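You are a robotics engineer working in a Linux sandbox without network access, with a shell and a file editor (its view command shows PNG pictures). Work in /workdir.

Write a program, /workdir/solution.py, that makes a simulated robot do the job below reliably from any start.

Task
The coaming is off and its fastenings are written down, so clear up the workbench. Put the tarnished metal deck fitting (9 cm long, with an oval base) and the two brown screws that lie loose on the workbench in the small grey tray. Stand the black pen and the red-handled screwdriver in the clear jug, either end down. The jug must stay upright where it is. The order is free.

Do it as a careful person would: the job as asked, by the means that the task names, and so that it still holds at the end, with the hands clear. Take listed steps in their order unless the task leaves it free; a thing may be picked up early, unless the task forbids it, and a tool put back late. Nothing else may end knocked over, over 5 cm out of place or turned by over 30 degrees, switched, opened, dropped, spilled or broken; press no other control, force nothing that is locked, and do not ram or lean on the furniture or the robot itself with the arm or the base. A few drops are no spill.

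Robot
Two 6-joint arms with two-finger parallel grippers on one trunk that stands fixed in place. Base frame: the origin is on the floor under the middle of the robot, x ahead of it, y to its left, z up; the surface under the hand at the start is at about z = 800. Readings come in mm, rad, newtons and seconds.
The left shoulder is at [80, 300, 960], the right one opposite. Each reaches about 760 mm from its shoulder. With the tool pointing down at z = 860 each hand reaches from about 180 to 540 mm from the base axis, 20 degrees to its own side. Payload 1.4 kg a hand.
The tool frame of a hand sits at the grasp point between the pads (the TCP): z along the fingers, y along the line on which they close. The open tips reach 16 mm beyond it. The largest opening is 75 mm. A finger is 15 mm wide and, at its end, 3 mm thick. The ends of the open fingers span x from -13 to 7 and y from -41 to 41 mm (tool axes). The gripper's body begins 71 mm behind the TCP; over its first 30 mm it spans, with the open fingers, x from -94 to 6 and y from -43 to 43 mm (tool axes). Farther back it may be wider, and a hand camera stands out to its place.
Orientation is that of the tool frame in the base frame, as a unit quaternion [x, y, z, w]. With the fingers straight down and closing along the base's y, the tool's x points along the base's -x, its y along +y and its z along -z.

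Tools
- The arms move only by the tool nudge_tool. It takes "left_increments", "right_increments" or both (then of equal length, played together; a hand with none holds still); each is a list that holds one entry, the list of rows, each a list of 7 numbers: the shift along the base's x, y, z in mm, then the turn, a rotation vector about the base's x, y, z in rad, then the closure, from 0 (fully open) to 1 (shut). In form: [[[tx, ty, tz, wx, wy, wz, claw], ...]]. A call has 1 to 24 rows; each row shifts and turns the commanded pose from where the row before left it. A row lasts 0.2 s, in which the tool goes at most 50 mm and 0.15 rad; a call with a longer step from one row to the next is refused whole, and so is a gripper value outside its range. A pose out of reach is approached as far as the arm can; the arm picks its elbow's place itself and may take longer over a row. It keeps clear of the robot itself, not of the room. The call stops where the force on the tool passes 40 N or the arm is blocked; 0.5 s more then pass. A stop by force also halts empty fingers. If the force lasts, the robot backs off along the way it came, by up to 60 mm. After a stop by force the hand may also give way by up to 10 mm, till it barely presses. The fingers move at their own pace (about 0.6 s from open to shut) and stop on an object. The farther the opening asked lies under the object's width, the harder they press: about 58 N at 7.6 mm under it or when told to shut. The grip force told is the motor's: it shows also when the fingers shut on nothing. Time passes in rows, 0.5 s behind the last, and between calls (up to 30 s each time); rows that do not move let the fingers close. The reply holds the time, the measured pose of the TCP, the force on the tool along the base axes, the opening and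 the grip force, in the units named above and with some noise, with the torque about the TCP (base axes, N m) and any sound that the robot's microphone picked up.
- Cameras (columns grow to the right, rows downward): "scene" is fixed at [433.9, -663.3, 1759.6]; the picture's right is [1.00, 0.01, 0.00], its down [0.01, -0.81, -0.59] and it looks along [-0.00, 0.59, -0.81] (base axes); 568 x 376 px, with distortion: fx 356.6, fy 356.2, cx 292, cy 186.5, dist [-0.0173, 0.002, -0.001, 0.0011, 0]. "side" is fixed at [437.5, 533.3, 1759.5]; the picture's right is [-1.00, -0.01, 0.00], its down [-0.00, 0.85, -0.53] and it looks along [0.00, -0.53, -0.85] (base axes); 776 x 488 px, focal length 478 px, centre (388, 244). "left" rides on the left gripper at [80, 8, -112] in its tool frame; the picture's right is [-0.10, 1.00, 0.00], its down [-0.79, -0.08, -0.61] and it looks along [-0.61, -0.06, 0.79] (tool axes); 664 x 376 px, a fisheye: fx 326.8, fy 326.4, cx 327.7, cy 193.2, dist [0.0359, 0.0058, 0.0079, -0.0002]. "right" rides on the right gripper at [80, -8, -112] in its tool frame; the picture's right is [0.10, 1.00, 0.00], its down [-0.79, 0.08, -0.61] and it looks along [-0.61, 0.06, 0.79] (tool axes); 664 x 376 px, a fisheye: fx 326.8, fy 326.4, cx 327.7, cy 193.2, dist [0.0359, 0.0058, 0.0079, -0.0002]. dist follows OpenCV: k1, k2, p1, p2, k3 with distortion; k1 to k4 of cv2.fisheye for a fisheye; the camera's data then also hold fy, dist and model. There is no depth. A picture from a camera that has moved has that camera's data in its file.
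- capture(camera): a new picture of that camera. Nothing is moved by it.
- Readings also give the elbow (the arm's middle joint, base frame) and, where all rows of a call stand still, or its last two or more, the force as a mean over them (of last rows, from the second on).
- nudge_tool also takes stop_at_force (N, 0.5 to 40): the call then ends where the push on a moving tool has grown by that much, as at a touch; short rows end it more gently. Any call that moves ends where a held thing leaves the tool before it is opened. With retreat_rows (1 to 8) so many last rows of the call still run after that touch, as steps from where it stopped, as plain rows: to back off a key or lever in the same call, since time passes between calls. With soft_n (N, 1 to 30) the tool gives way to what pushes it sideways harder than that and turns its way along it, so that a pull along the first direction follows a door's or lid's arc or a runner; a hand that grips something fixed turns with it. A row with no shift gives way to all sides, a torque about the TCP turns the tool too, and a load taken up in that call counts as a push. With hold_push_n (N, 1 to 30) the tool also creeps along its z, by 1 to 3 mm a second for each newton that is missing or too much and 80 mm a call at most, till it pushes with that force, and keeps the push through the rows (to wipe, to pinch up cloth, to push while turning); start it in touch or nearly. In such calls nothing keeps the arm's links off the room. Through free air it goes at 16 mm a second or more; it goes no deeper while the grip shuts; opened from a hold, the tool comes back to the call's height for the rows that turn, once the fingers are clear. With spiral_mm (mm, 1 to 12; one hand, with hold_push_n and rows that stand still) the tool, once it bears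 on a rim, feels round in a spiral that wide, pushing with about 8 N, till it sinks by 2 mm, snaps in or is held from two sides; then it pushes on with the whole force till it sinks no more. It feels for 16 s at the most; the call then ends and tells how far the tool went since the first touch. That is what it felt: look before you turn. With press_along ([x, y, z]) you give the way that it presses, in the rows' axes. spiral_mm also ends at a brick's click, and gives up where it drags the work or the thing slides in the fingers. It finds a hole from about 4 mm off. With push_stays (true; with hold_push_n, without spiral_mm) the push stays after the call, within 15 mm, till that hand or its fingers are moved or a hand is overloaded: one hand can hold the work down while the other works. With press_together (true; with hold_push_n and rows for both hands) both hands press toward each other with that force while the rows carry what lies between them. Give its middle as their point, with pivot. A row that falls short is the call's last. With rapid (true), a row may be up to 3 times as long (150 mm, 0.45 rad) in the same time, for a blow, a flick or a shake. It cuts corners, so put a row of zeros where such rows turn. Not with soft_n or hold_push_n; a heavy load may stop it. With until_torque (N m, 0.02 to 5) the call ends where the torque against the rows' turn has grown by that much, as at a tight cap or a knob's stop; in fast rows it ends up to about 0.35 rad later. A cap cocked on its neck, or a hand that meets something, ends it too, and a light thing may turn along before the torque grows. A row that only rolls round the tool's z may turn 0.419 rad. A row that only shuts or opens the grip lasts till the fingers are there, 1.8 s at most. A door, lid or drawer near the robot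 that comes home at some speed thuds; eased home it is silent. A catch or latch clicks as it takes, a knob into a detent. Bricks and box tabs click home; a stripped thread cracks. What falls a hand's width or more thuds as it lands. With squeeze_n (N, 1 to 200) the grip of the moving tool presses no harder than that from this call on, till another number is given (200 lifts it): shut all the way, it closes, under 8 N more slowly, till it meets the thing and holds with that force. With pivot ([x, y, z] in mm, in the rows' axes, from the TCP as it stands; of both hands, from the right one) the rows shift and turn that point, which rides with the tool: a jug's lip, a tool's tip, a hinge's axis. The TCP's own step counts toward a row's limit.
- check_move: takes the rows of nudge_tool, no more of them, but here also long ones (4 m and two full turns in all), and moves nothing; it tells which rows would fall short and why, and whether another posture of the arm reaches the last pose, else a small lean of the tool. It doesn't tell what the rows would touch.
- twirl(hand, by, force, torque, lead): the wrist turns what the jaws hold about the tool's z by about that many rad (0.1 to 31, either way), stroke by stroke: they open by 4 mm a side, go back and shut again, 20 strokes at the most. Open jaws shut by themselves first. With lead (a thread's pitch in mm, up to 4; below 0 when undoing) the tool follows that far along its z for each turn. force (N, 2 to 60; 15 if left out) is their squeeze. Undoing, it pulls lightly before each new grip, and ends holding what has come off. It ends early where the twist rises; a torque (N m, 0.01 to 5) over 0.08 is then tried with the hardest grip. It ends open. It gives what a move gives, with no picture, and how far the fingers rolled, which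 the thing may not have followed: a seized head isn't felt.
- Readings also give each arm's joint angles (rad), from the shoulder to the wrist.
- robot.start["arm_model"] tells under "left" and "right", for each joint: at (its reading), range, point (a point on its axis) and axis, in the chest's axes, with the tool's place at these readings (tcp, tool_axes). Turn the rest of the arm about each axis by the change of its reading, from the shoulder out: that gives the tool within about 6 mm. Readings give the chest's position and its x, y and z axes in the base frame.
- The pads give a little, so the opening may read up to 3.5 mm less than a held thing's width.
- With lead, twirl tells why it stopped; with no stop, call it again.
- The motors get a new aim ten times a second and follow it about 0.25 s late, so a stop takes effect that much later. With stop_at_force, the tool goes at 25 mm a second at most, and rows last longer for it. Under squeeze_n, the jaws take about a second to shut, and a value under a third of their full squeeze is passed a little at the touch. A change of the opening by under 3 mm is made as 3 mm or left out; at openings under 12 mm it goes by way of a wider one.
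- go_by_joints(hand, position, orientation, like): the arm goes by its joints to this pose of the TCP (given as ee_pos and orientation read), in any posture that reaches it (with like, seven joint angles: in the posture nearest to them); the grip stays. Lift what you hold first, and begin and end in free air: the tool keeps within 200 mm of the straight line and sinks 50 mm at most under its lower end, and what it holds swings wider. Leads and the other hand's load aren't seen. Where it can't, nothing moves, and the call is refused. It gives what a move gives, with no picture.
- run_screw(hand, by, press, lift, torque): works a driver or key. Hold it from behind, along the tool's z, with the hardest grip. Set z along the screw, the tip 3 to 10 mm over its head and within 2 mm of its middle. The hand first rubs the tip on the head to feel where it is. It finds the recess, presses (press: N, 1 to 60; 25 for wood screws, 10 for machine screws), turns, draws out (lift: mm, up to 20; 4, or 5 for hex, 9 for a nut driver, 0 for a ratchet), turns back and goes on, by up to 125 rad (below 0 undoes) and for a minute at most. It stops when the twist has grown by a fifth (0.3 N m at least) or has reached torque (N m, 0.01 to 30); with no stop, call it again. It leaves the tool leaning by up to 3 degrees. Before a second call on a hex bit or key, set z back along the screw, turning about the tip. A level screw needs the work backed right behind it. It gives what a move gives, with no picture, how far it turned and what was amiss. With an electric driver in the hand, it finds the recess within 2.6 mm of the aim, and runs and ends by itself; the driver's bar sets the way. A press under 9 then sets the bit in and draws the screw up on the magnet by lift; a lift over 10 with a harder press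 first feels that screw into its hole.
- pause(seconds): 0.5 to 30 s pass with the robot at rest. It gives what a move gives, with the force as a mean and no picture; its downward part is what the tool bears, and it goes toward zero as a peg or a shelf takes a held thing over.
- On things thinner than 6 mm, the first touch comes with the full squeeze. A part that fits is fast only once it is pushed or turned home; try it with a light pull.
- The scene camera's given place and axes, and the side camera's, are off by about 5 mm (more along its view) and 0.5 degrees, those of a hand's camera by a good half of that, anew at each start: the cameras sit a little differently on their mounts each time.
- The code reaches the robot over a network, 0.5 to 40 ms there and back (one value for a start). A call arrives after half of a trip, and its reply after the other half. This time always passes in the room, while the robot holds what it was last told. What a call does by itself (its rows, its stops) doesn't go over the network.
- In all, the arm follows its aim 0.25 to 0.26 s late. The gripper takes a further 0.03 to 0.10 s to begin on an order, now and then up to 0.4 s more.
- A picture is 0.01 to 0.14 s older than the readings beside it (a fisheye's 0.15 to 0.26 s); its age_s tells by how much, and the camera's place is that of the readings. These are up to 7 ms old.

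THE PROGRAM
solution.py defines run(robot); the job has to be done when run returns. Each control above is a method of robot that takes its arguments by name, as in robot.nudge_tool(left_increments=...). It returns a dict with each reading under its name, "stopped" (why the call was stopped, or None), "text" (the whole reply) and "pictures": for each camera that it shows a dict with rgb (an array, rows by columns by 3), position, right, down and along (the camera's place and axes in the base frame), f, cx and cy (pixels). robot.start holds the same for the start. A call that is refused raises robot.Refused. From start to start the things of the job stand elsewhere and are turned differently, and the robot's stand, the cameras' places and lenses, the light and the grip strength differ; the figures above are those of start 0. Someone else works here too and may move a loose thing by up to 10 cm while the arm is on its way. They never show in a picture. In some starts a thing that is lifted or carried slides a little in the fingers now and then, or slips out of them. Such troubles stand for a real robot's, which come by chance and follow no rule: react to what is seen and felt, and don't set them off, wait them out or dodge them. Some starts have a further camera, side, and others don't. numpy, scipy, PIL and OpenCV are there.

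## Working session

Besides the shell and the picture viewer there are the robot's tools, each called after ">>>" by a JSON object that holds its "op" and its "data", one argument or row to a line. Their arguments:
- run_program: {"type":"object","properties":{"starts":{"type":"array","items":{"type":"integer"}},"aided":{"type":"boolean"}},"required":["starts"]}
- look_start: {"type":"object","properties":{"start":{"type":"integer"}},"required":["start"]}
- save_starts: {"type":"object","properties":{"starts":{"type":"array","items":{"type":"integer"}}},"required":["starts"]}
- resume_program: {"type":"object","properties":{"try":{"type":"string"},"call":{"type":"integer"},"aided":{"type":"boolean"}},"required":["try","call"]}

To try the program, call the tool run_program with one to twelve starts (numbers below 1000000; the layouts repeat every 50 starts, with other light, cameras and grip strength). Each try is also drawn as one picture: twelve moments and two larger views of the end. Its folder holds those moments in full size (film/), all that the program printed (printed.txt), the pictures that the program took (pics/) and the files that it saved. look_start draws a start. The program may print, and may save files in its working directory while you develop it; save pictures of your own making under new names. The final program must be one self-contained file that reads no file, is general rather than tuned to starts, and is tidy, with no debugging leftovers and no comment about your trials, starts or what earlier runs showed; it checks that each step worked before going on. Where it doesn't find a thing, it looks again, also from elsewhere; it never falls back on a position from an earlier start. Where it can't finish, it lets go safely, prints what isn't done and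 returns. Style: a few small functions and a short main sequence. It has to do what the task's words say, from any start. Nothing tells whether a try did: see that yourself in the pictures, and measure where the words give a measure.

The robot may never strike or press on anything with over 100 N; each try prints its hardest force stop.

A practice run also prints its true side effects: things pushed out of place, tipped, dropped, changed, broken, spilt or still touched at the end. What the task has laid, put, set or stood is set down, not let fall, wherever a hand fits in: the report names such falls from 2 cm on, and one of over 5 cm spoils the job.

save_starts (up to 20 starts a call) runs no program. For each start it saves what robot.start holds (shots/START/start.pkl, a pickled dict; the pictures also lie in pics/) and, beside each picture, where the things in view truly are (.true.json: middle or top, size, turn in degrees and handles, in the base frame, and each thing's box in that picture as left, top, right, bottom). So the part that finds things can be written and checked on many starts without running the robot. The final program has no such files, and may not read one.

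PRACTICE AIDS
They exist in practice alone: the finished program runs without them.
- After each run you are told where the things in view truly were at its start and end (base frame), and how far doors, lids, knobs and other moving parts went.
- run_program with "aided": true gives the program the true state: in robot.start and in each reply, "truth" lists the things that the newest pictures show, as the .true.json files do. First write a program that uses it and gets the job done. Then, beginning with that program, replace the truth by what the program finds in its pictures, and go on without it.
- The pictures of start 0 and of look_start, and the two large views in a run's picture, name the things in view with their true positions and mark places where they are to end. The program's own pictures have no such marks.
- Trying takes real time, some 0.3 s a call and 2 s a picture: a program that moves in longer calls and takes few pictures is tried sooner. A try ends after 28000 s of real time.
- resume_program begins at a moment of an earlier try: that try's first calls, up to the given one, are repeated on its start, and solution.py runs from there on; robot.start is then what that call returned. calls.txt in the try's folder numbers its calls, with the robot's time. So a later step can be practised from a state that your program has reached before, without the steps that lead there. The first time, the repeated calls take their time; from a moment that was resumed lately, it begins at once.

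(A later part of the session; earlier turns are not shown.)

```bash
cd /workdir; cat src/c_find.py
```

```text
# ---------------------------------------------------------------- finding things

def mosaic(views, cue, points):
    samples = [view.cue(cue, points) for view in views]
    return sum(values * seen for values, seen in samples) / (sum(np.float32(seen) for _, seen in samples) + 0.01)


def oval(x, y, length, width):
    return np.hypot(np.maximum(np.abs(x) - (length - width) / 2, 0), y) - width / 2


def edge_distance(thing, x, y):
    """How far points, in the thing's own axes, lie outside its footprint."""
    if thing.kind == "tray":
        return np.maximum(np.abs(x) - thing.length / 2, np.abs(y) - thing.width / 2)
    return oval(x, y, thing.length, thing.width)


def band(distance, inner, outer):
    weights = ramp(distance, inner - 1, inner + 1) * ramp(distance, outer + 1, outer - 1)
    return weights / weights.sum()


def pattern(thing, x, y):
    """What the thing looks like: weights for cues, each on a level above the bench."""
    edge = edge_distance(thing, x, y)
    if thing.kind == "tray":
        return [("blue", level, 0.8 * (band(edge, -10, 0) - band(edge, 0, 10))) for level in (2, 31)]
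    if thing.kind == "jug":
        return [("pale", 6, 2 * (band(edge, -28, -15) - band(edge, -13, -4))), ("odd", 6, -0.7 * band(edge, -8, 4))]
    if thing.kind == "screwdriver":
        handle, shaft = oval(x + 21, y, 91, 25), oval(x - 46, y, 38, 6)
        return [("red", 13, band(handle, -13, 0) - band(handle, 1, 10)), ("pale", 13, 0.4 * (band(shaft, -4, 0) - band(shaft, 3, 8)))]
    if thing.kind == "pen":
        edge = edge + np.interp(x, [-25, -15, 35, 66], [0, 1, 1.5, 4])
        return [("black", 6, band(edge, -8, 0) - band(edge, 1, 7)), ("odd", 6, -0.4 * band(edge, 8, 18))]
    if thing.kind == "fitting":
        return [("odd", 4, 0.8 * band(edge, -18, 0) - 0.5 * band(edge, 1, 10) - 0.5 * band(edge, 15, 35)),
                ("odd", 32, 0.2 * band(oval(x, y, 56, 26), -14, 0)), ("olive", 4, 0.5 * band(edge, -18, 0))]
    return [("brown", 4, band(edge, -6, -1) - band(edge, 2, 7)), ("odd", 4, -0.4 * band(edge, 8, 16))]


def best_match(thing, views, others, bench, centre, reach, cell, yaws):
    """The best score of the thing's pattern near the centre, on the bench and apart from the others, and its pose."""
    corner, end = np.clip([np.subtract(centre, reach), np.add(centre, reach)], *bench)
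    span = np.maximum(end - corner, 2 * cell)
    border = int((thing.length / 2 + 36) / cell)
    spots = grid(cell, 0, [-border * cell] * 2, [(2 * border + 0.5) * cell] * 2)
    points = grid(cell, BENCH, np.subtract(corner, border * cell), np.add(span, 2 * border * cell))
    on_bench = (points[..., 0] > bench[0][0] + 4) & (points[..., 0] < bench[1][0] - 4)
    images = [on_bench * mosaic(views, cue, points + np.float32([0, 0, level]))
              for cue, level, _ in pattern(thing, *spots.T[:2])]
    points = points[border:-border, border:-border]
    taken, found = gaps_to(others, points) < 10, []
    for yaw in yaws:
        layers = pattern(thing, *np.moveaxis(carry(frame(yaw=-yaw), spots), -1, 0)[:2])
        score = sum(cv2.matchTemplate(image, np.float32(layer[2]), cv2.TM_CCORR) for image, layer in zip(images, layers))
        score[taken] = -1
        best = np.unravel_index(score.argmax(), score.shape)
        found.append((score[best], frame(*points[best][:2], BENCH + thing.level, yaw)))
    return max(found, key=lambda entry: entry[0])


def gaps_to(things, points):
    """Distance of points on the bench from the nearest of the things."""
    gaps = np.full(points.shape[:-1], np.inf)
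    for thing in things:
        x, y, _ = np.moveaxis(carry(np.linalg.inv(frame(*thing.pose[:3, 3], heading(thing.pose))), points), -1, 0)
        gaps = np.minimum(gaps, edge_distance(thing, x, y))
    return gaps


def heading(pose):
    return np.arctan2(pose[1, 0], pose[0, 0])


def locate(thing, views, others, bench, centre=(0, 0), reach=1000):
    """The score and pose of the thing's best match: first roughly, then finely."""
    turn = {"jug": 0.1, "pen": 2 * np.pi, "screwdriver": 2 * np.pi}.get(thing.kind, np.pi)
    step = 0.1 if thing.kind == "pen" else 0.2
    _, pose = best_match(thing, views, others, bench, centre, reach, 2, np.arange(0, turn, step))
    return best_match(thing, views, others, bench, pose[:2, 3], 10, 1, heading(pose) + np.linspace(-step, step, 9))


def handle_direction(pose, views):
    """Where round the jug at this pose the views show an upright bar of colder colour than what lies behind it."""
    turns, z = np.meshgrid(np.radians(np.arange(360)), np.arange(35, 125, 3))
    points = pose[:3, 3] + np.stack([94 * np.cos(turns), 94 * np.sin(turns), z], -1)
    total, count = 0, 60
    for view in views:
        across = np.cross([0, 0, 1], points - view.eye)
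        across /= np.linalg.norm(across, axis=-1, keepdims=True)
        cold, seen = zip(*[view.cue("cold", points + step * across) for step in (-13, -3, 3, 13)])
        bar = ramp((cold[1] + cold[2]) / 2 - np.maximum(cold[0], cold[3]), 0, 0.05)
        total, count = total + (bar * np.all(seen, 0)).sum(0), count + np.all(seen, 0).sum(0)
    return np.radians(ndimage.gaussian_filter1d(total / count, 3, mode="wrap").argmax())


def bench_extent(odd):
    """The x of the bench's near and far edges, from the map of what isn't wood."""
    rows, _ = ndimage.label(ndimage.median_filter(np.median(odd[:, 200:-200], 1), 21) < 0.3)
    x = CORNER[0] + 2 * np.flatnonzero(rows == np.bincount(rows)[1:].argmax() + 1)
    return x[0], x[-1]
```

```bash
cd /workdir; cat src/d_plan.py
```

```text
# ---------------------------------------------------------------- planning

IMPOSSIBLE = 1000
HOVER = 70


def outline(thing):
    """Balls (x, y, z, radius) that outline the thing in its own frame."""
    l, w = thing.length / 2, thing.width / 2
    if thing.kind == "tray":
        return along([(x * (l - 2), y * (w - 2), 30, 2) for x, y in ((1, 1), (1, -1), (-1, -1), (-1, 1), (1, 1))], 2)
    if thing.kind == "jug":
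        rim = [((w - 2) * np.cos(turn), (w - 2) * np.sin(turn), 143, 2) for turn in np.linspace(0, 2 * np.pi, 150)]
        return np.r_[rim, along([(w + 10, 0, 125, 11), (w + 35, 0, 125, 11)], 5)]
    body = along([(w - l, 0, 0, w), (l - w, 0, 0, w)], 8)
    return np.r_[body, body + [0, 0, 28, -3]] if thing.kind == "fitting" else body


class Room:
    """What the arm has to keep off: a height map, kept as one distance map for each height."""

    def __init__(self, things, clutter=False):
        tops = np.zeros((SPAN / 2).astype(int), np.float32) + np.float32(BENCH + 48) * clutter
        tops[:10] = BENCH + 240  # the robot's own trunk
        balls = [ball for thing in things for ball in carry_balls(thing.pose, outline(thing))]
        for x, y, z, radius in sorted(balls, key=lambda ball: ball[2] + ball[3]):
            cell = np.round(([x, y] - CORNER) / 2).astype(int)
            cv2.circle(tops, cell[::-1].tolist(), round(radius / 2), 16 * round((z + radius + 4) / 16), -1)
        self.tops = np.unique(tops)[1:]
        self.gaps = 2 * np.dstack([cv2.distanceTransform(np.uint8(tops < top), cv2.DIST_L2, 5) for top in self.tops])

    def clearance(self, balls):
        cells = np.round((balls[..., :2] - CORNER) / 2).clip(0, SPAN / 2 - 1).astype(int)
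        above = np.maximum(np.float32(balls[..., 2:3]) - self.tops, 0)
        return (np.sqrt((self.gaps[cells[..., 0], cells[..., 1]]**2 + above**2).min(-1)) - balls[..., 3]).min(-1)

    def free_air(self, balls):
        return np.minimum(self.clearance(balls), (balls[..., 2] - balls[..., 3]).min(-1) - BENCH)


def search(cost, bounds, rounds=16, size=200):
    """The cheapest parameters within the bounds that breeding from random samples finds, and their cost."""
    low, high = np.transpose(bounds)
    samples = RANDOM.uniform(low, high, (5 * size, len(low)))
    costs = cost(*samples.T)
    for spread in np.geomspace(0.4, 0.03, rounds):
        best = np.argsort(costs)[:size // 5]
        mother, father = samples[RANDOM.choice(best, (2, size))]
        dice = RANDOM.random(mother.shape)
        young = np.where(dice < 0.25, father, mother) + (dice > 0.6) * RANDOM.normal(0, spread * (high - low), dice.shape)
        young = young.clip(low, high)
        samples, costs = np.r_[samples[best], young], np.r_[costs[best], cost(*young.T)]
    return samples[costs.argmin()], costs.min()


def shortfall(value, needed, wanted):
    """No cost from the wanted value up, 10 at the needed one, IMPOSSIBLE below it."""
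    lack = np.maximum(wanted - value, 0) / (wanted - needed)
    return np.where(lack > 1, IMPOSSIBLE * lack, 10 * lack**2)


def descent_cost(arm, room, poses, opening, rise):
    """How hard it is to come straight down to these tool poses."""
    joints = arm.joints(poses)
    reach = np.minimum(slack(joints), slack(arm.joints(frame(z=rise) @ poses)))
    balls = hand_balls(poses, joints, opening)
    behind = balls[..., np.r_[HAND_BALLS[:, 2] < -30, [True] * len(SIDE_MOTOR)], :]  # all but the fingertips
    over_bench = (behind[..., 2] - behind[..., 3]).min(-1) - BENCH
    return shortfall(reach, 0.03, 0.3) + shortfall(room.clearance(balls), 3, 18) + shortfall(over_bench, 10, 24)


def grip_bounds(thing, to_stand):
    """Ranges of a grip's place along the thing, side, tilt, lean, skew and opening."""
    end, opening = 12 - thing.length / 2, (thing.width + 12, min(thing.width + 40, 74))
    if to_stand:  # by its blunt end and tilted back, so that it sticks far out of the fingers
        return [(end, end + 4), (1, 1), (-0.45, -0.2), (-0.25, 0.25), (-0.15, 0.15), opening]
    place = {"screw": (0, 0), "fitting": (-16, 16), "pen": (end + 5, 35), "screwdriver": (end + 5, 0)}[thing.kind]
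    return [place, (0, 1), (-0.3, 0.75), (-0.35, 0.35), (-0.8, 0.8), opening]


def picking(arm, room, thing, pose, place, side, tilt, lean, skew, opening):
    """Tool poses that pick up the thing at this pose, the grips (tool in the thing's frame), and their cost."""
    grips = tool(place, 0, 0, np.pi * np.round(side), tilt, lean) @ frame(z=-14)
    tips = carry(grips, [(x, y * (thing.width / 2 + 2), 16) for x in (-6, 6) for y in (-1, 1)])
    grips = frame(z=-thing.level - tips[..., 2].min(-1)) @ grips
    poses = pose @ frame(place, yaw=skew) @ frame(-place) @ grips
    upright, square = {"fitting": (0.09, 0.28), "screw": (0.14, 0.25)}.get(thing.kind, (0.17, 0.35))
    awkward = (lean / upright)**2 + (skew / square)**2 + (tilt / 0.5)**2 + (3 * place / thing.length)**2
    return poses, grips, awkward + descent_cost(arm, room, poses, opening, HOVER)


def lying(thing, x, y, floor, yaw, lean, pitch):
    """Poses in which the thing just touches the floor, and what its slope costs."""
    raised = (thing.length * np.abs(np.sin(pitch)) + thing.width * np.abs(np.sin(lean))) / 2
    return frame(x, y, floor + thing.level + raised, yaw, lean, pitch), (raised / 3.5)**2


class InTray:
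    """Screws go to one end of the tray, which leaves room for the fitting."""
    bounds = [(-50, 50), (-30, 30), (-np.pi, np.pi), (-0.4, 0.4), (-0.5, 0.5)]
    rise, to_stand, is_goal = HOVER, False, True

    def poses(self, thing, x, y, *turns):
        poses, cost = lying(thing, x, y, 2, *turns)
        return thing.goal.pose @ poses, cost + (thing.kind == "screw") * (50 - x) / 6


class InJug:
    """Tip down on the jug's floor and a little slanted, so that the hand clears the rim."""
    bounds = [(0, 24), (-np.pi, np.pi), (0, 2 * np.pi), (-0.3, 0.3), (0, 0.45)]
    rise, to_stand, is_goal = 160, True, True

    def poses(self, thing, radius, bearing, yaw, lean, slant):
        x, y = thing.goal.pose[0, 3] + radius * np.cos(bearing), thing.goal.pose[1, 3] + radius * np.sin(bearing)
        poses = frame(x, y, BENCH + 6, yaw, lean, np.pi / 2 - slant) @ frame(-thing.length / 2)
        return poses, (radius / 20)**2 + (lean / 0.2)**2


class OnBench:
    """A stop on the way, from where the arm nearest to the goal gets a good grip."""
    bounds = [(260, 560), (-450, 450), (-np.pi, np.pi), (-0.3, 0.3), (-0.15, 0.15), (0, 1)]
    rise, to_stand, is_goal = HOVER, False, False

    def __init__(self, next_arm, room):
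        self.next_arm, self.room = next_arm, room

    def poses(self, thing, x, y, yaw, lean, pitch, side):
        poses, cost = lying(thing, x, y, BENCH, yaw, lean, pitch)
        grip = (12 - thing.length / 2, 1, -0.42) if thing.goal.kind == "jug" else (0, side, 0.2)
        again = picking(self.next_arm, self.room, thing, frame(x, y, BENCH + thing.level, yaw), *grip, 0, 0, thing.width + 36)[2]
        return poses, 10 + cost + again + shortfall(self.room.clearance(carry_balls(poses, outline(thing))), 15, 50)


def putting(arm, room, contents, thing, grips, spot, *values):
    """Tool poses that put the gripped thing down at the spot, and their cost. The goal's contents may be touched."""
    poses, cost = spot.poses(thing, *values)
    load, tools, opening = carry_balls(poses, outline(thing)), poses @ grips, thing.width + 10
    tips = carry_balls(tools, np.array([(0, -opening / 2, 9, 7), (0, opening / 2, 9, 7)]))
    crowded = np.minimum(contents.clearance(load), contents.clearance(tips))
    cost = cost + shortfall(room.clearance(load), 1, 10) + 5 * ramp(crowded, 8, -12)
    return tools, cost + descent_cost(arm, room, tools, opening, spot.rise)


def plan_look(arm, room, thing, next_pose, wide):
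    """A tool pose near the next one from which the hand's camera sees the thing well, past the fingers and their load."""
    wanted = 400 if wide else 145 + thing.length * (1 if thing.goal else 1.4)
    aside = 0.5 * (arm.load is not None)

    def poses(yaw, tilt, lean, distance, down, across):
        ray = frame(pitch=-down) @ frame(lean=across) @ frame(z=distance)
        return tool(*thing.pose[:3, 3], yaw, tilt, lean) @ frame(*-(CAMERA + ray[..., :3, 3]).T)

    def cost(*values):
        tools = poses(*values)
        joints, sight = arm.joints(tools), carry(tools, [CAMERA])[:, 0] - thing.pose[:3, 3]
        ray = thing.pose[:3, 3] + [0, 0, 8] + sight[:, None] * np.linspace(0, 1, 25)[:, None]
        hidden = ramp(room.clearance(np.dstack([ray, np.zeros(ray.shape[:2])])), 15, 0)
        slant = np.linalg.norm(sight[:, :2], axis=1) / sight[:, 2]
        framing = ((values[4] - 0.38) / 0.06)**2 + ((np.abs(values[5]) - aside) / 0.15)**2 + ((values[3] - wanted) / 25)**2
        return (shortfall(slack(joints), 0.03, 0.2) + shortfall(room.free_air(arm.balls(tools, joints)), 15, 45)
                + 10 * hidden + 2 * slant**2 + framing + 2 * ((joints - arm.joints(next_pose))**2).sum(1))

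    values, least = search(cost, [(-np.pi, np.pi), (-0.5, 0.8), (-0.4, 0.4), (150, 480), (0.2, 0.5), (-0.7, 0.7)], 12, 150)
    require(least < IMPOSSIBLE, f"there is no view of the {thing.kind}")
    return poses(*values)


def plan_route(arm, room, start, end):
    """Joint angles along a curve from start to end that bends up or aside as far as the room asks."""
    t = np.linspace(0, 1, 21)[:, None]

    def curves(*bends):
        first, second = np.moveaxis(np.reshape(np.transpose(bends), (-1, 2, 1, 6)), 1, 0)
        return start + t * (end - start) + 3 * t * (1 - t) * ((1 - t) * first + t * second)

    def free_air(joints):
        flat = joints.reshape(-1, 6)
        return room.free_air(arm.balls(arm.poses(flat), flat)).reshape(len(joints), -1)

    def cost(*bends):
        joints = curves(*bends)
        tight = (np.maximum(45 - free_air(joints), 0)**3).mean(1) / 1000
        return tight + np.square(bends).sum(0) + IMPOSSIBLE * np.maximum(0.02 - slack(joints[:, 1:]).min(1), 0)

    bends = np.zeros(12)
    if cost(*bends[:, None])[0] > 0.2:
        bends = search(cost, [(-0.4, 0.4), (-0.9, 0.1), (-0.6, 0.6), (-0.8, 0.5), (-0.2, 0.2), (0, 0)] * 2, 8, 40)[0]
    free = free_air(curves(*bends))[0]
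    require(free.min() >= min(0, free[0], free[-1]), "there is no free way")
    return curves(*bends)[0]
```

```bash
cd /workdir; cat src/e_act.py; cat hooks.py
```

```text
# ---------------------------------------------------------------- one arm

class Arm:
    """Moves in true poses: what its camera's views have shown about the errors of its readings is made up for."""

    def __init__(self, robot, hand):
        self.robot, self.hand, self.reading = robot, hand, robot.start
        self.aim, self.opening, self.load, self.grip = self.read(), self.width(), None, None
        self.learn([])

    def read(self):
        pose = frame(*self.reading[f"{self.hand}_ee_pos"])
        pose[:3, :3] = Rotation.from_quat(self.reading[f"{self.hand}_orientation"]).as_matrix()
        return pose

    def width(self):
        return self.reading[f"{self.hand}_gripper_width"]

    def holds(self):
        return self.opening == 0 and self.width() > 1.2

    def learn(self, views):
        own = [view for view in views if view.hand == self.hand]
        self.postures = np.reshape([view.joints for view in own], (-1, 6))
        self.weights = np.linalg.solve(error_covariance(own), np.ravel([view.error for view in own])) if own else []

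    def errors(self, joints):
        return (error_link(joints.reshape(-1, 6), self.postures) @ self.weights).reshape(joints.shape)

    def joints(self, poses):
        return solve(self.hand, offset(poses, -self.errors(solve(self.hand, poses))))

    def poses(self, joints):
        return offset(tool_at(self.hand, joints), self.errors(joints))

    def pose(self):
        return self.poses(solve(self.hand, self.read()))

    def balls(self, poses, joints):
        if self.load is None:
            return hand_balls(poses, joints, self.opening)
        load = carry_balls(poses @ np.linalg.inv(self.grip), outline(self.load))
        return np.concatenate([hand_balls(poses, joints, self.width()), load], -2)

    def play(self, aims, **options):
        """Send the tool through these poses, as its readings have them; tells whether all of them were played."""
        closure = float(np.clip(1 - self.opening / 75, 0, 1))
        for first in range(0, len(aims), 24):
            part = aims[first:first + 24]
            rows = [[*np.roll(change(a, b), 3).tolist(), closure] for a, b in zip([self.aim, *part], part)]
            self.reading = self.robot.nudge_tool(**{f"{self.hand}_increments": [rows]}, **options)
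            self.aim, stopped = part[-1], self.reading["stopped"]
            if stopped or "short by" in self.reading["text"] or apart(self.aim, self.read()) > 60:
                self.aim = self.read()
                require(not stopped or "left the tool" in stopped, stopped)
                return False
        return True

    def follow(self, corners, pace):
        """Go through the corners; where a call is cut short, go on from there."""
        for _ in range(4):
            if self.play(even_steps([self.aim, *corners], pace)):
                return
            gaps = [apart(self.aim, corner) for corner in corners]
            if gaps[-1] < 25:
                return
            corners = corners[min(np.argmin(gaps) + 1, len(corners) - 1):]
        raise Trouble(f"the {self.hand} arm falls short")

    def travel(self, room, pose):
        self.follow(tool_at(self.hand, plan_route(self, room, solve(self.hand, self.aim), self.joints(pose))), 35)

    def sink(self, depth):
        """Creep down till the tool bears on something, or has gone about that deep."""
        bottom = self.read()[2, 3] - depth
        for _ in range(5):
            self.aim = self.read()
            self.play([self.aim] * 5, hold_push_n=3, press_along=[0, 0, -1])
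            sunk, self.aim = self.aim[2, 3] - self.read()[2, 3], self.read()
            if sunk < 3 or self.aim[2, 3] < bottom:
                return

    def touch_down(self, pose):
        """Go straight down till something is touched near this pose; tells how far above the pose that was."""
        for height in (40, 16):
            self.follow([tool_at(self.hand, self.joints(frame(z=height) @ pose))], 14)
            self.aim = self.read()  # the next move makes up for the arm's lag
        self.sink(self.pose()[2, 3] - pose[2, 3] + 10)
        return self.pose()[2, 3] - pose[2, 3]

    def set_fingers(self, opening):
        self.opening = opening
        self.play([self.aim] * 3)

    def rise(self, height):
        """Go straight up. As the joints' friction turns round, it draws the tool toward the shoulder."""
        outward = frame(yaw=solve(self.hand, self.aim)[0])[:2, 0]
        self.follow([frame(*6 * outward, z) @ self.aim for z in (25, height + 15)], 16)
        self.aim = offset(self.aim, change(self.aim, self.read()) / 2)  # half the gap is the lag on the way down

    def view(self):
        self.reading = self.robot.pause(seconds=0.5)
        joints = solve(self.hand, self.read())
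        picture = self.robot.capture(camera=self.hand)["pictures"][self.hand]
        return View(picture, self.hand, joints, self.width(), self.errors(joints))


# ---------------------------------------------------------------- the job

SURE = {"tray": 0.4, "screwdriver": 0.55, "jug": 0.25, "pen": 0.17, "fitting": 0.25, "screw": 0.28}  # least scores
LOOKOUTS = (470, 330, -1.05, 0.35), (450, 170, -0.26, 0.25), (300, 100, -0.44, 0.04), (270, 290, 0, 0), (290, 440, 0, 0)


class Job:
    def __init__(self, robot):
        self.robot, self.views, self.clutter = robot, [], False
        self.arms = [Arm(robot, hand) for hand in SIDE]
        tray, jug = Thing("tray", 130, 90, 0), Thing("jug", 120, 120, 0)
        self.loose = [Thing("screw", 37, 10, 4, tray), Thing("screw", 37, 10, 4, tray), Thing("fitting", 86, 35, 3, tray),
                      Thing("pen", 132, 12, 5.5, jug), Thing("screwdriver", 133, 26, 13, jug)]
        self.things = [tray, jug, *self.loose]

    def others(self, thing=None):
        return [other for other in self.things if other is not thing and other.pose is not None and not other.done]

    def room(self, without=None):
        return Room(self.others(without), self.clutter)

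    def nearest_arm(self, thing):
        return min(self.arms, key=lambda arm: abs(thing.pose[1, 3] - 300 * SIDE[arm.hand]))

    def park(self, arms):
        for arm in arms:
            pose = tool(290, 440 * SIDE[arm.hand], 1005)
            if np.linalg.norm(arm.pose()[:3, 3] - pose[:3, 3]) > 40:
                arm.travel(self.room(), pose)

    def keep(self, views):
        self.views += views
        for arm in self.arms:
            arm.learn(self.views)

    def look_round(self):
        """Views of the whole bench, from above everything that stands on it; from other places each time."""
        self.park(self.arms)
        views, turn = [], RANDOM.uniform(0, 0.3) * bool(self.views)
        for arm in self.arms:
            arm.opening, side = 0, SIDE[arm.hand]
            for x, y, yaw, tilt in LOOKOUTS:
                arm.travel(Room([]), tool(x, y * side, 1005, (yaw + turn) * side, tilt))
                views.append(arm.view())
        for camera in sorted(set(self.robot.start["pictures"]) - set(SIDE)):
            views.append(View(self.robot.capture(camera=camera)["pictures"][camera]))
        register(views, self.views[:12], 160)
        for view in views:
            view.find_marks()
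        register(views, self.views[:12])
        self.keep(views)
        return views

    def survey(self):
        """Find the goals, what still lies on the bench, and what else is in the way."""
        views = self.look_round()
        odd = mosaic(views, "odd", grid(2, BENCH + 5))
        near, far = bench_extent(odd)
        self.bench, found = [(near, -600), (far, 600)], []
        for thing in sorted(self.things, key=lambda thing: (thing.done, list(SURE).index(thing.kind))):
            score, pose = locate(thing, views, found, self.bench)
            thing.lost = score < SURE[thing.kind] + 0.1 * thing.done
            if not thing.lost:
                turn = handle_direction(pose, views) if thing.kind == "jug" else heading(pose)
                thing.pose, thing.done = frame(*pose[:3, 3], turn), False
                found.append(thing)
        points = grid(2, BENCH)
        self.clutter = ndimage.binary_opening((odd > 0.6) & (gaps_to(found, points) > 15), np.ones((11, 11)))
        self.clutter |= (points[..., 0] < near) | (points[..., 0] > far + 5)

    def inspect(self, arm, thing, next_pose):
        """Look closely at the thing's place. If it has been moved, look from farther off, and then closely again."""
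        wide = False
        for _ in range(4):
            arm.travel(self.room(), plan_look(arm, self.room(thing), thing, next_pose, wide))
            view = arm.view()
            register([view], self.views[:12] + self.views[12:][-6:], 30)
            self.keep([view])
            place, reach = thing.pose[:2, 3], 20 if thing.kind == "jug" else 125
            score, pose = locate(thing, [view], self.others(thing), self.bench, place, reach)
            seen = score > SURE[thing.kind]
            if seen:
                thing.pose = frame(*pose[:3, 3], heading(thing.pose if thing.kind == "jug" else pose))
                if not wide and np.linalg.norm(pose[:2, 3] - place) < 15:
                    return
            elif wide:
                break
            wide = not seen
        thing.lost = True
        raise Trouble(f"the {thing.kind} isn't where it was")

    def stopover(self, thing):
        return OnBench(self.nearest_arm(thing.goal), self.room(thing))

    def plan_pick(self, thing, arms):
        """The arm, tool pose, grip, opening and spot that bring the thing to its goal, or else nearer to it."""
        whole, rest, contents = self.room(), self.room(thing), Room([other for other in self.loose if other.done])
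        plans = []
        for spot, arm in product([InJug() if thing.goal.kind == "jug" else InTray(), self.stopover(thing)], arms):
            def cost(*values):
                _, grips, pick = picking(arm, whole, thing, thing.pose, *values[:6])
                return pick + putting(arm, rest, contents, thing, grips, spot, *values[6:])[1]
            values, least = search(cost, grip_bounds(thing, spot.to_stand) + spot.bounds)
            plans.append((least, arm, *picking(arm, whole, thing, thing.pose, *values[:6])[:2], values[5], spot))
        least, *plan = min(plans, key=lambda plan: plan[0])
        require(least < IMPOSSIBLE, f"there is no good grip on the {thing.kind}")
        return plan

    def plan_put(self, arm, spot):
        thing, rest, contents = arm.load, self.room(), Room([other for other in self.loose if other.done])
        values, least = search(lambda *values: putting(arm, rest, contents, thing, arm.grip, spot, *values)[1], spot.bounds)
        require(least < IMPOSSIBLE, f"there is no room for the {thing.kind}")
        return putting(arm, rest, contents, thing, arm.grip, spot, *values)[0]

    def pick(self, thing):
        """Take the thing; tells with which arm, and the spot that the grip is meant for."""
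        arm, pose, *_ = self.plan_pick(thing, {self.nearest_arm(thing), self.nearest_arm(thing.goal)})
        self.park([other for other in self.arms if other is not arm])
        arm.opening = 75
        self.inspect(arm, thing, frame(z=HOVER) @ pose)
        _, pose, arm.grip, arm.opening, spot = self.plan_pick(thing, [arm])
        arm.travel(self.room(), frame(z=HOVER) @ pose)
        if arm.touch_down(pose) < 20:
            arm.set_fingers(min(arm.opening, thing.width + 12))
            arm.sink(10)  # leaning fingers come off the bench as they close
            arm.set_fingers(0)
        arm.rise(HOVER)
        require(arm.holds(), f"the {thing.kind} isn't in the fingers")
        arm.load, thing.pose, thing.lost = thing, None, True
        return arm, spot

    def put(self, arm, spot):
        """Set the arm's load down at the spot, and let go only where it lands about as low as planned."""
        thing = arm.load
        for leeway in (16, 22, 35):
            if spot.is_goal:
                self.inspect(arm, thing.goal, frame(z=spot.rise) @ self.plan_put(arm, spot))
            pose = self.plan_put(arm, spot)
            arm.travel(self.room(), frame(z=spot.rise) @ pose)
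            require(arm.holds(), f"the {thing.kind} has slipped out")
            landed = arm.touch_down(pose) < leeway or not arm.holds()
            if landed:
                arm.set_fingers(arm.width() + 14)
                rest = pose @ np.linalg.inv(arm.grip)
                thing.pose = rest if spot.is_goal else frame(*rest[:2, 3], BENCH + thing.level, heading(rest))
                arm.load, thing.done, thing.lost = None, spot.is_goal, False
            arm.rise(spot.rise)
            if landed:
                return
        raise Trouble(f"the {thing.kind} can't be set down")

    def free_hands(self):
        for arm in self.arms:
            if arm.load is not None and arm.holds():
                self.put(arm, self.stopover(arm.load))
            arm.load = None

    def stow(self, thing):
        """Bring the thing to its goal, by way of the bench if it needs another grip."""
        for _ in range(5):
            if thing.done or thing.lost or thing.goal.lost:
                return
            try:
                self.put(*self.pick(thing))
            except (Trouble, self.robot.Refused) as trouble:
                print(trouble)
                self.free_hands()


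def run(robot):
    job = Job(robot)
    for arm in job.arms:
        arm.follow([frame(z=100) @ arm.aim], 25)
    job.survey()
    for _ in range(3):
        for thing in job.loose:
            job.stow(thing)
        job.survey()
        if all(thing.done for thing in job.loose):
            return
    print("not done:", [thing.kind for thing in job.loose if not thing.done])


# ======== dev hooks
import pickle as _pk, time as _tm, traceback as _tb
cv2.setNumThreads(1)
try:
    import ctypes as _ct
        for _fn in ('openblas_set_num_threads', 'openblas_set_num_threads64_', 'scipy_openblas_set_num_threads', 'scipy_openblas_set_num_threads64_'):
            if hasattr(_ct.CDLL(_l), _fn): getattr(_ct.CDLL(_l), _fn)(1)
except Exception: pass
_LOG, _EV, _S = [], open('events.txt', 'w'), {'known': {}, 'costs': []}
def _say(*a): print('%6.1f' % _S.get('t', 0), *a, file=_EV, flush=True)
def _f(T): return '(%.0f,%.0f|%.0f)' % (*T[:2, 3], np.degrees(np.arctan2(T[1, 0], T[0, 0])))
def _tf(T): return '(%.0f,%.0f,%.0f|h%.0f t%.0f l%.0f)' % (*T[:3, 3], np.degrees(np.arctan2(-T[0, 1], T[1, 1])), np.degrees(np.arctan2(-T[2, 0], -T[2, 2])), np.degrees(np.arcsin(T[2, 1])))
_NAMES = {'tray': 'screw tray', 'jug': 'measuring jug', 'screw': 'old bronze screw', 'fitting': 'fairlead', 'pen': 'black pen', 'screwdriver': 'red screwdriver'}
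def _near(kind, near):
    c = [t for t in _S.get('truth') or [] if t['name'] == _NAMES[kind]]
    return min(c, key=lambda t: np.linalg.norm(np.subtract(t['centre'], near[:3, 3]))) if c else None
def _true(kind, near):
    t = _near(kind, near)
    if not t: return ''
    a = np.radians(t['yaw']); p = np.array(t['centre'][:2]) - 16 * (kind == 'jug') * np.array([np.cos(a), np.sin(a)])
    per = 360 if kind in ('pen', 'screwdriver') else 180
    return 'off(%.0f,%.0f,%.0f) z%.0f' % (*(near[:2, 3] - p), (kind != 'jug') * ((np.degrees(np.arctan2(near[1, 0], near[0, 0]) - a) + 180 * (kind == 'pen') + per / 2) % per - per / 2), t['centre'][2])
def _moves(truth):
    K = _S['known']
    for t in truth or []:
        old = K.setdefault(t['name'], [])
        if 'centre' not in t: continue
        d = [np.linalg.norm(np.subtract(t['centre'], c)) for c in old]
        if d and min(d) > 4 and len(old) >= sum(u['name'] == t['name'] for u in truth) and _S.get('t', 0) > 45:
            _say('   MOVED', t['name'], np.round(t['centre']), 'by %.0f' % min(d))
        if not d or min(d) > 4: old.append(t['centre'])
class _Robot:
    def __init__(s, r): s.r, s.start, s.Refused = r, r.start, r.Refused; _moves(r.start.get('truth'))
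    def __getattr__(s, n):
        def call(**k):
            r = getattr(s.r, n)(**k)
            if 'time_s' in r: _S['t'] = r['time_s']
            if n == 'capture': _S['truth'] = r.get('truth'); _moves(_S['truth'])
            if r.get('stopped'): _say('STOPPED', r['stopped'])
            for line in r.get('text', '').split('\n'):
                if any(w in line for w in ('sound', 'thud', 'short', 'reach', 'click', 'heard')): _say('TEXT', line[:200])
            return r
        return call
def _wrap(owner, name, after):
    old = owner[name] if isinstance(owner, dict) else getattr(owner, name)
    def new(*a, **k):
        try: r = old(*a, **k)
        except Trouble as e:
            if not getattr(e, 'said', 0): _say('TROUBLE', name, e); e.said = 1
            raise
        after(r, *a); return r
    if isinstance(owner, dict): owner[name] = new
    else: setattr(owner, name, new)
_vi = View.__init__
def _view_init(s, *a, **k):
    _vi(s, *a, **k); s.args = a[:4]; s.truth = _S.get('truth'); s.t = _S.get('t'); s.guess = s.error; s.held = None; _LOG.append(s)
View.__init__ = _view_init
def _av(v, arm):
    if arm.load is not None:
        v.held = (arm.load.kind, arm.grip, arm.read())
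        P = arm.pose() @ np.linalg.inv(arm.grip); t = _near(arm.load.kind, P)
        if t: _say('  held v%d' % _LOG.index(v), arm.load.kind, 'w', arm.width(), 'true centre in planned frame', carry(np.linalg.inv(P), [t['centre']])[0].round())
_wrap(Arm, 'view', _av)
_FINDS = []
def _loc(r, th, views, others, *a):
    _FINDS.append((th.kind, [_LOG.index(v) for v in views], r, [(o.kind, o.pose) for o in others], a))
    e = views[0].error - views[0].guess
    _say('find', th.kind, 'v%d' % _LOG.index(views[0]), '%.2f' % r[0], _f(r[1]), 'done' if th.done else _true(th.kind, r[1]), 'reg %.1fdeg %.1fmm' % (np.degrees(np.linalg.norm(e[:3])), np.linalg.norm(e[3:])) if len(views) == 1 else '')
_wrap(globals(), 'locate', _loc)
_wrap(globals(), 'search', lambda r, *a: _S['costs'].append(round(float(r[1]), 1)))
def _pp(r, job, th, arms): _say('plan_pick', th.kind, r[0].hand, _tf(r[1]), 'open %.0f' % r[3], type(r[4]).__name__, _S['costs'][-2 * len(arms):]); _S['costs'] = []
_wrap(Job, 'plan_pick', _pp)
_wrap(Job, 'plan_put', lambda r, job, arm, spot: _say('plan_put', type(spot).__name__, _tf(r), _S['costs'][-1], 'clear %.0f' % job.room().clearance(hand_balls(r, arm.joints(r), arm.load.width + 10))))
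_wrap(Arm, 'touch_down', lambda r, arm, pose: _say('  touch high %.1f' % r, 'miss', change(pose, arm.pose())[3:5].round(1), np.degrees(change(pose, arm.pose())[:3]).round(1), 'Fz', arm.reading[arm.hand + '_ft_force'][2], 'w', arm.width()))
def _td(r, arm, pose):
    if arm.load is not None:
        arm.robot.capture(camera='scene'); P = arm.pose() @ np.linalg.inv(arm.grip); t = _near(arm.load.kind, P)
        if t: _say('  landed', arm.load.kind, 'true-est', np.subtract(t['centre'], P[:3, 3]).round(), 'z', t['centre'][2], 'tilt', t.get('tilt'))
_wrap(Arm, 'touch_down', _td)
_wrap(Arm, 'sink', lambda r, arm, d: d == 10 and _say('  resink z %.1f' % arm.pose()[2, 3]))
_wrap(Arm, 'set_fingers', lambda r, arm, o: _say('  grip %.0f -> w %.1f f %.0f' % (o, arm.width(), arm.reading[arm.hand + '_grip_force'])))
_wrap(Arm, 'rise', lambda r, arm, h: _say('  rose w %.1f z %.0f' % (arm.width(), arm.pose()[2, 3])))
def _fo(r, arm, *a):
    c = change(arm.aim, arm.read())
    if np.linalg.norm(c[3:]) > 32 or np.linalg.norm(c[:3]) > 0.08: _say('  LAG', c[3:].round(), np.degrees(c[:3]).round())
_wrap(Arm, 'follow', _fo)
def _pr(r, arm, room, *a):
    fr = room.free_air(arm.balls(arm.poses(r), r))
    if fr.min() < 15: _say('  route free %.0f (%.0f,%.0f)' % (fr.min(), fr[0], fr[-1]))
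_wrap(globals(), 'plan_route', _pr)
for _n in ('pick', 'put', 'survey', 'inspect', 'park'): _wrap(Job, _n, lambda *a: None)
_run = run
def run(robot):
    t0 = _tm.process_time()
    try: _run(_Robot(robot))
    finally:
        _say('end cpu %.0f' % (_tm.process_time() - t0))
        _say('maxrss', __import__('resource').getrusage(0).ru_maxrss // 1000)
        _pk.dump(([(*(list(v.args) + [None, None, 0])[:4], v.error) if len(v.args) > 1 else (v.args[0], None, None, 0, v.error) for v in _LOG], [(v.t, v.truth, v.held) for v in _LOG], _FINDS), open('log.pkl', 'wb'))
```

```bash
cd /workdir; ls runs | tail -30; ls runs/012_start10 runs/012_start10/film; cat runs/012_start10/events.txt | cut -c1-170; cat ev.py s1.py dev.py devtruth.py
```

```text
007_start50
007_start52
007_start53
007_start54
007_start56
007_start58
007_start61
007_start62
007_start63
007_start64
007_start66
007_start69
008_start3
009_start0
009_start2
010_start0
011_start0
011_start2
011_start3
011_start4
011_start5
011_start6
011_start7
011_start8
012_start10
012_start4
012_start6
012_start7
012_start8
012_start9
runs/012_start10:
calls.txt
events.txt
film
film.png
log.pkl
pics
printed.txt
solution.py

runs/012_start10/film:
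00_0s.png
01_27s.png
02_58s.png
03_76s.png
04_100s.png
05_124s.png
06_169s.png
07_203s.png
08_245s.png
09_278s.png
10_343s.png
11_397s.png
  41.3 find tray v0 0.59 (532,194|103) off(3,0,0) z816 
  41.3 find screwdriver v0 0.92 (386,-169|123) off(-2,-3,-2) z813 
  41.3 find jug v0 0.58 (596,-78|-11) off(1,-4,0) z872 
  41.3 find pen v0 0.60 (474,-335|67) off(-4,-4,-1) z806 
  41.3 find fitting v0 0.67 (675,230|92) off(9,-5,-16) z820 
  41.3 find screw v0 0.69 (404,82|155) off(3,-1,-1) z805 
  41.3 find screw v0 0.68 (352,226|6) off(4,1,3) z805 
  41.3 plan_pick screw left (403,83,817|h-23 t6 l-0) open 50 InTray [2.9, 10.2]
  58.5 find screw v12 0.72 (404,82|155) off(3,-1,-1) z805 reg 0.2deg 0.5mm
  58.5 plan_pick screw left (403,83,817|h-24 t7 l-2) open 46 InTray [3.0, 10.2]
  67.5   touch high 1.4 miss [ 0.8 -0.3] [0.2 0.2 0.2] Fz 4.5 w 46.0
  68.8   grip 22 -> w 22.1 f 0
  70.3   resink z 817.6
  71.6   grip 0 -> w 3.7 f 56
  73.3   rose w 3.7 z 882
  73.3 plan_put InTray (526,229,819|h-74 t6 l4) 2.8 clear 17
  77.1    MOVED old bronze screw [576. 277. 981.] by 293
  77.1   held v13 screw w 3.7 true centre in planned frame [-0. -0. -1.]
  77.1 find tray v13 0.96 (530,193|103) off(1,-1,0) z816 reg 0.5deg 1.5mm
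  77.1 plan_put InTray (523,227,819|h-77 t6 l6) 2.8 clear 18
  84.8   touch high 2.0 miss [ 0.8 -1.4] [-0.2  0.3  0. ] Fz 4.3 w 3.7
  84.8    MOVED old bronze screw [529. 228. 809.] by 181
  84.8   landed screw true-est [4. 4. 0.] z 809.0 tilt 32
  86.2   grip 18 -> w 17.8 f 0
  87.9   rose w 17.8 z 884
  87.9 plan_pick screw left (351,226,816|h5 t3 l1) open 48 InTray [6.1, 10.2]
  95.3 find screw v14 0.73 (352,228|0) off(4,3,-3) z805 reg 0.5deg 1.7mm
  95.3 plan_pick screw left (352,228,816|h-1 t2 l1) open 49 InTray [6.1, 10.2]
 105.3   touch high 1.3 miss [ 0.6 -0.8] [-0.1 -0.3 -0.1] Fz 5.9 w 48.8
 106.7   grip 22 -> w 21.8 f 0
 108.2   resink z 817.0
 109.7   grip 0 -> w 8.0 f 56
 111.4   rose w 8.0 z 888
 111.4 plan_put InTray (522,226,819|h-77 t2 l4) 6.1 clear 18
 116.4    MOVED old bronze screw [586. 268. 987.] by 15
 116.4   held v15 screw w 7.9 true centre in planned frame [-5.  4. -1.]
 116.4 find tray v15 0.98 (528,192|103) off(1,-1,0) z816 reg 0.2deg 0.5mm
 116.4 plan_put InTray (523,226,819|h-77 t2 l5) 6.0 clear 18
 124.3   touch high 9.1 miss [ 2.  -0.3] [-0.1  0.  -0.3] Fz 5.5 w 7.8
 124.3    MOVED old bronze screw [530. 234. 815.] by 9
 124.3   landed screw true-est [ 2.  1. -8.] z 808.0 tilt 39
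 125.6   grip 22 -> w 21.8 f 0
 127.4   rose w 21.8 z 893
 127.4 TROUBLE plan_pick there is no good grip on the fitting
 127.4 TROUBLE plan_pick there is no good grip on the fitting
 127.4 TROUBLE plan_pick there is no good grip on the fitting
 127.4 TROUBLE plan_pick there is no good grip on the fitting
 127.4 TROUBLE plan_pick there is no good grip on the fitting
 127.4 plan_pick pen right (451,-389,817|h-115 t-20 l-0) open 51 InJug [2.1, 12.7]
 148.5    MOVED old bronze screw [535. 235. 807.] by 9
 148.5 find pen v16 0.81 (475,-336|67) off(-3,-5,-1) z806 reg 0.3deg 2.5mm
 148.5 plan_pick pen right (452,-391,817|h-109 t-23 l-0) open 49 InJug [2.3, 12.7]
 157.1   touch high 1.6 miss [ 0.7 -0.8] [ 0.1 -0.  -0. ] Fz 4.5 w 48.7
 158.5   grip 24 -> w 23.9 f 1
 160.0   resink z 818.4
 161.3   grip 0 -> w 12.7 f 56
 163.0   rose w 12.7 z 883
 163.0 plan_put InJug (613,-72,931|h20 t54 l-0) 0.0 clear 17
 170.3    MOVED black pen [468. -17. 923.] by 335
 170.3   held v17 pen w 12.7 true centre in planned frame [-0.  7. -6.]
 170.3 find jug v17 0.42 (600,-78|-11) off(5,-4,0) z872 reg 1.2deg 4.4mm
 170.3 plan_put InJug (616,-73,931|h18 t54 l0) 0.1 clear 17
 180.8   touch high 10.0 miss [2.8 0.8] [ 0.9 -1.5  0.2] Fz 3.3 w 12.7
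 180.8    MOVED black pen [624. -71. 869.] by 174
 180.8   landed pen true-est [  5.   1. -11.] z 869.0 tilt 80
 182.2   grip 27 -> w 26.6 f 0
 184.9   rose w 26.6 z 1105
 184.9 plan_pick screwdriver right (419,-219,818|h-49 t-23 l3) open 66 InJug [8.6, 12.2]
 191.1    MOVED black pen [629. -71. 868.] by 5
 191.1 find screwdriver v18 1.24 (388,-169|126) off(0,-3,1) z813 reg 0.7deg 1.7mm
 191.1 plan_pick screwdriver right (423,-217,818|h-46 t-22 l4) open 66 InJug [8.9, 12.2]
 199.8   touch high -1.1 miss [ 1.2 -0.8] [ 0. -0. -0.] Fz 3.6 w 65.8
 201.1   grip 38 -> w 37.9 f 0
 202.7   resink z 815.0
 204.0   grip 0 -> w 25.6 f 56
 205.7   rose w 25.6 z 878
 205.7 plan_put InJug (620,-74,930|h10 t56 l-0) 6.1 clear 13
 211.4    MOVED red screwdriver [ 527. -211.  922.] by 182
 211.4   held v19 screwdriver w 25.4 true centre in planned frame [ 8. -4. -5.]
 211.4 find jug v19 0.44 (598,-76|-11) off(3,-2,0) z872 reg 0.5deg 3.0mm
 211.4 plan_put InJug (615,-65,931|h35 t56 l-0) 6.1 clear 13
 219.7   touch high 19.2 miss [3.9 4.1] [ 1.  -1.9  0.4] Fz 0.9 w 25.4
 219.7    MOVED red screwdriver [619. -64. 870.] by 181
 219.7    MOVED measuring jug [604. -86. 873.] by 9
 219.7    MOVED black pen [638. -67. 868.] by 10
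 219.7   landed screwdriver true-est [  4.  -1. -20.] z 870.0 tilt 81
 222.4   rose w 25.4 z 1123
 222.4 plan_put InJug (611,-65,929|h28 t54 l2) 5.7 clear 12
 227.6    MOVED red screwdriver [467.  -4. 952.] by 183
 227.6    MOVED measuring jug [524.   1. 893.] by 118
 227.6    MOVED black pen [504.  25. 868.] by 78
 227.6   held v20 screwdriver w 25.4 true centre in planned frame [ 8.  1. -5.]
 227.6 find jug v20 0.03 (603,-87|-11) off(90,-100,0) z893 reg 0.3deg 2.1mm
 230.9    MOVED red screwdriver [400. -40. 988.] by 84
 230.9    MOVED measuring jug [472. -98. 848.] by 121
 230.9    MOVED black pen [430. -92. 810.] by 141
 230.9   held v21 screwdriver w 25.4 true centre in planned frame [ 7.  1. -6.]
 230.9 find jug v21 0.29 (581,-49|-11) off(114,34,0) z848 reg 0.3deg 1.8mm
 233.8    MOVED red screwdriver [431.  -1. 911.] by 55
 233.8   held v22 screwdriver w 25.4 true centre in planned frame [ 6.  1. -4.]
 233.8 find jug v22 0.23 (600,-64|-11) off(133,19,0) z848 reg 0.4deg 1.8mm
 237.1    MOVED red screwdriver [384.   2. 981.] by 45
 237.1   held v23 screwdriver w 25.4 true centre in planned frame [ 6.  1. -6.]
 237.1 find jug v23 0.31 (587,-67|-11) off(120,16,0) z848 reg 0.2deg 1.1mm
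 237.1 TROUBLE inspect the jug isn't where it was
 237.1 plan_put OnBench (402,-256,818|h106 t-22 l4) 12.2 clear 48
 249.8   touch high -0.8 miss [14.1  7.1] [ 1.8 -2.4  1.2] Fz 5.7 w 25.2
 249.8    MOVED red screwdriver [ 437. -309.  832.] by 152
 249.8    MOVED measuring jug [ 519. -221.  857.] by 132
 249.8    MOVED black pen [ 513. -268.  808.] by 72
 249.8    MOVED spare pack release button [ 533. -333.  825.] by 12
 249.8    MOVED battery pack [ 589. -339.  822.] by 9
 249.8   landed screwdriver true-est [ 4. -3. 21.] z 832.0 tilt 17
 251.2   grip 39 -> w 39.1 f 0
 252.9   rose w 39.2 z 888
 260.8    MOVED red screwdriver [ 436. -304.  813.] by 20
 260.8    MOVED measuring jug [ 526. -219.  857.] by 7
 260.8    MOVED black pen [ 520. -266.  808.] by 7
 291.3 find tray v24 0.45 (463,190|89) off(-64,-3,-14) z816 
 291.3 find screwdriver v24 0.61 (432,-305|-74) off(-4,-1,-2) z813 
 291.3 find jug v24 0.17 (389,-30|-11) off(-122,193,-0) z857 
 291.3 find fitting v24 0.19 (494,-196|92) off(-172,-431,-16) z820 
 291.3 find pen v24 0.06 (285,-3|-91) done 
 291.3 find screw v24 0.09 (283,456|92) done 
 291.3 find screw v24 0.09 (283,456|92) done 
 342.6 find tray v36 0.43 (461,190|89) off(-66,-3,-14) z816 
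 342.6 find screwdriver v36 0.63 (432,-305|-74) off(-4,-1,-2) z813 
 342.6 find jug v36 0.17 (390,-29|-11) off(-121,194,-0) z857 
 342.6 find fitting v36 0.18 (492,-197|92) off(-174,-432,-16) z820 
 342.6 find pen v36 0.06 (285,-8|-91) done 
 342.6 find screw v36 0.09 (283,457|92) done 
 342.6 find screw v36 0.09 (283,457|92) done 
 396.2 find tray v48 0.43 (461,189|89) off(-66,-4,-14) z816 
 396.2 find screwdriver v48 0.58 (432,-306|-74) off(-4,-2,-2) z813 
 396.2 find jug v48 0.17 (389,-28|-11) off(-122,195,-0) z857 
 396.2 find fitting v48 0.18 (492,-197|92) off(-174,-432,-16) z820 
 396.2 find pen v48 0.06 (285,-7|-91) done 
 396.2 find screw v48 0.07 (284,57|89) done 
 396.2 find screw v48 0.07 (284,57|89) done 
 396.2 end cpu 127
 396.2 maxrss 390
import sys,re
# terse view of events: only what is unusual
for d in sys.argv[1:]:
    print('==',d);L=open(f'runs/{d}/events.txt').read().split('\n');last=''
    for l in L:
        show=False
        if re.search('TROUBLE|TEXT|LAG|route free|end cpu',l): show=True
        if 'MOVED' in l and re.search('jug|tray|wedge|battery|charger',l): show=True
        m=re.search(r'find (\w+) v\d+ ([-\d.]+) \S+ off\(([-\d]+),([-\d]+),([-\d]+)\)',l)
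        if m:
            k,s,x,y,a=m.group(1),*map(float,m.groups()[1:])
            if (x*x+y*y)**.5>(11 if k=='fitting' else 6) or abs(a)>12 or s<{'jug':.35,'pen':.3,'fitting':.35,'screw':.45}.get(k,.6): show=True
        m=re.search(r'touch high ([-\d.]+) miss \[\s*([-\d.]+)\s+([-\d.]+)',l)
        if m and (abs(float(m.group(1)))>6 or max(abs(float(m.group(2))),abs(float(m.group(3))))>5): show=True
        m=re.search(r'held v\d+ (\w+) .*frame \[(.*)\]',l)
        if m:
            v=[float(x) for x in m.group(2).split()];v[2]-=16*(m.group(1)=='fitting')
            show=max(map(abs,v))>8
        if 'plan_p' in l: last=l
        if show:
            if 'touch' in l or 'gripped' in l:
                if last: print(last);last=''
            print(l[:150])
from dev import *
import sys
ims=[];labs=[]
for a in sys.argv[1:]:
    d,idx=a.split(':');V,T,F=load_run(d)
    for i in map(int,idx.split(',')):
        v=light_view(*V[i]);im=V[i][0]['rgb'][...,::-1].copy()
        for k,ids,(sc,pose),_,_ in F:
            if ids==[i]: draw_thing(im,v,k,pose)
        ims.append(im);labs.append(f'{d} v{i}')
mont(ims,'v/a.png',cols=2,labels=labs)
import sys,time,pickle,glob,os
for _f in ('src/a_geo.py','src/b_view.py','src/c_find.py','src/d_plan.py','devtruth.py'):
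    if os.path.exists(_f): exec(compile(open(_f).read(),_f,'exec'))
from mont import mont
np.set_printoptions(suppress=True,precision=2,linewidth=200)
def read_pose(r,h):
    T=np.eye(4);T[:3,3]=r[h+'_ee_pos'];T[:3,:3]=Rotation.from_quat(r[h+'_orientation']).as_matrix();return T
def view_of(l,error=np.zeros(6)):
    h=l['cam']
    return View(l['pic'],h,solve(h,read_pose(l['read'],h)),l['read'][h+'_gripper_width'],error) if h in SIDE else View(l['pic'],error=error)
def light_view(pic,hand,joints,opening,error):
    v=View.__new__(View);fm=View.find_marks;View.find_marks=lambda s:None
    try: v.__init__(pic,hand,joints,opening,error)
    finally: View.find_marks=fm
    return v
def load2(s):
    D,T=pickle.load(open(f'cache2/{s}.pkl','rb'));return [light_view(*d) for d in D],T
def starts2(): return sorted(int(os.path.basename(f)[:-4]) for f in glob.glob('cache2/*.pkl'))
def load_run(d):
    V,T,F=pickle.load(open(f'runs/{d}/log.pkl','rb'))[:3]
    return V,T,F
def draw_thing(im,view,kind,pose,col=(0,255,0),s=1):
    L,W={'tray':(130,90),'jug':(120,120),'screw':(37,10),'fitting':(86,35),'pen':(132,12),'screwdriver':(133,26)}[kind]
    b=outline(Thing(kind,L,W,0))
    if kind in('tray','jug'): pts=b[::6,:3]
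    else: pts=np.array([(-L/2,-W/2,0),(L/2,-W/2,0),(L/2,W/2,0),(-L/2,W/2,0),(L/2+6,0,0)])
    for p in view.project(carry(pose,pts)): cv2.circle(im,tuple(int(x) for x in (p+.5)*s),1,col,-1)
# dev helpers: things and clutter from the truth list (exec after src files)
def make_things():
    tray, jug = Thing("tray", 130, 90, 0), Thing("jug", 120, 120, 0)
    return [tray, jug, Thing("screw", 37, 10, 4, tray), Thing("screw", 37, 10, 4, tray), Thing("fitting", 86, 35, 3, tray),
            Thing("pen", 132, 12, 5.5, jug), Thing("screwdriver", 133, 26, 13, jug)]
NAMES={'tray':'screw tray','jug':'measuring jug','screw':'old bronze screw','fitting':'fairlead','pen':'black pen','screwdriver':'red screwdriver'}
def true_pose(thing,t):
    yaw=np.radians(t['yaw']);P=frame(*t['centre'][:2],BENCH+thing.level,yaw)
    if thing.kind=='jug': P=P@frame(-20)
    if thing.kind=='pen': P=P@frame(yaw=np.pi)
    return P
def from_truth(T,things):
    used=set()
    for th in things:
        for i,t in enumerate(T):
            if t['name']==NAMES[th.kind] and i not in used: used.add(i);th.pose=true_pose(th,t);break
    clutter=np.zeros((450,780),np.uint8)
    for t in T:
        if t['name'] in ('battery pack','battery charger','wooden wedge'):
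            l,w,_=t['size'];P=carry(frame(*t['centre'],np.radians(t['yaw'])),np.array([[l,w,0],[l,-w,0],[-l,-w,0],[-l,w,0]])/2)[:,:2]
            cv2.fillConvexPoly(clutter,np.round((P-CORNER)/2).astype(np.int32)[:,::-1],1)
            if t['name']=='battery pack': x=t['centre'][0];clutter[int((x+140-120)/2):]=1;clutter[:int((x-290-120)/2)]=1
    return clutter>0
```

```bash
cd /workdir; python3 s1.py 012_start10:17,19,20,21; grep -n "" runs/012_start10/calls.txt | sed -n '1,3p'; awk '{print}' runs/012_start10/calls.txt | grep -E " (21[0-9]|22[0-9])\.[0-9]" | cut -c1-260
```

```text
1:1 1.6 s nudge_tool
2:2 3.1 s nudge_tool
3:3 4.8 s nudge_tool
120 210.4 s nudge_tool
121 211.4 s pause
122 211.4 s capture
123 215.2 s nudge_tool
124 217.5 s nudge_tool
125 218.2 s nudge_tool
126 219.7 s nudge_tool
127 219.7 s capture
128 222.4 s nudge_tool
129 226.6 s nudge_tool
130 227.6 s pause
131 227.6 s capture
132 229.9 s nudge_tool
```

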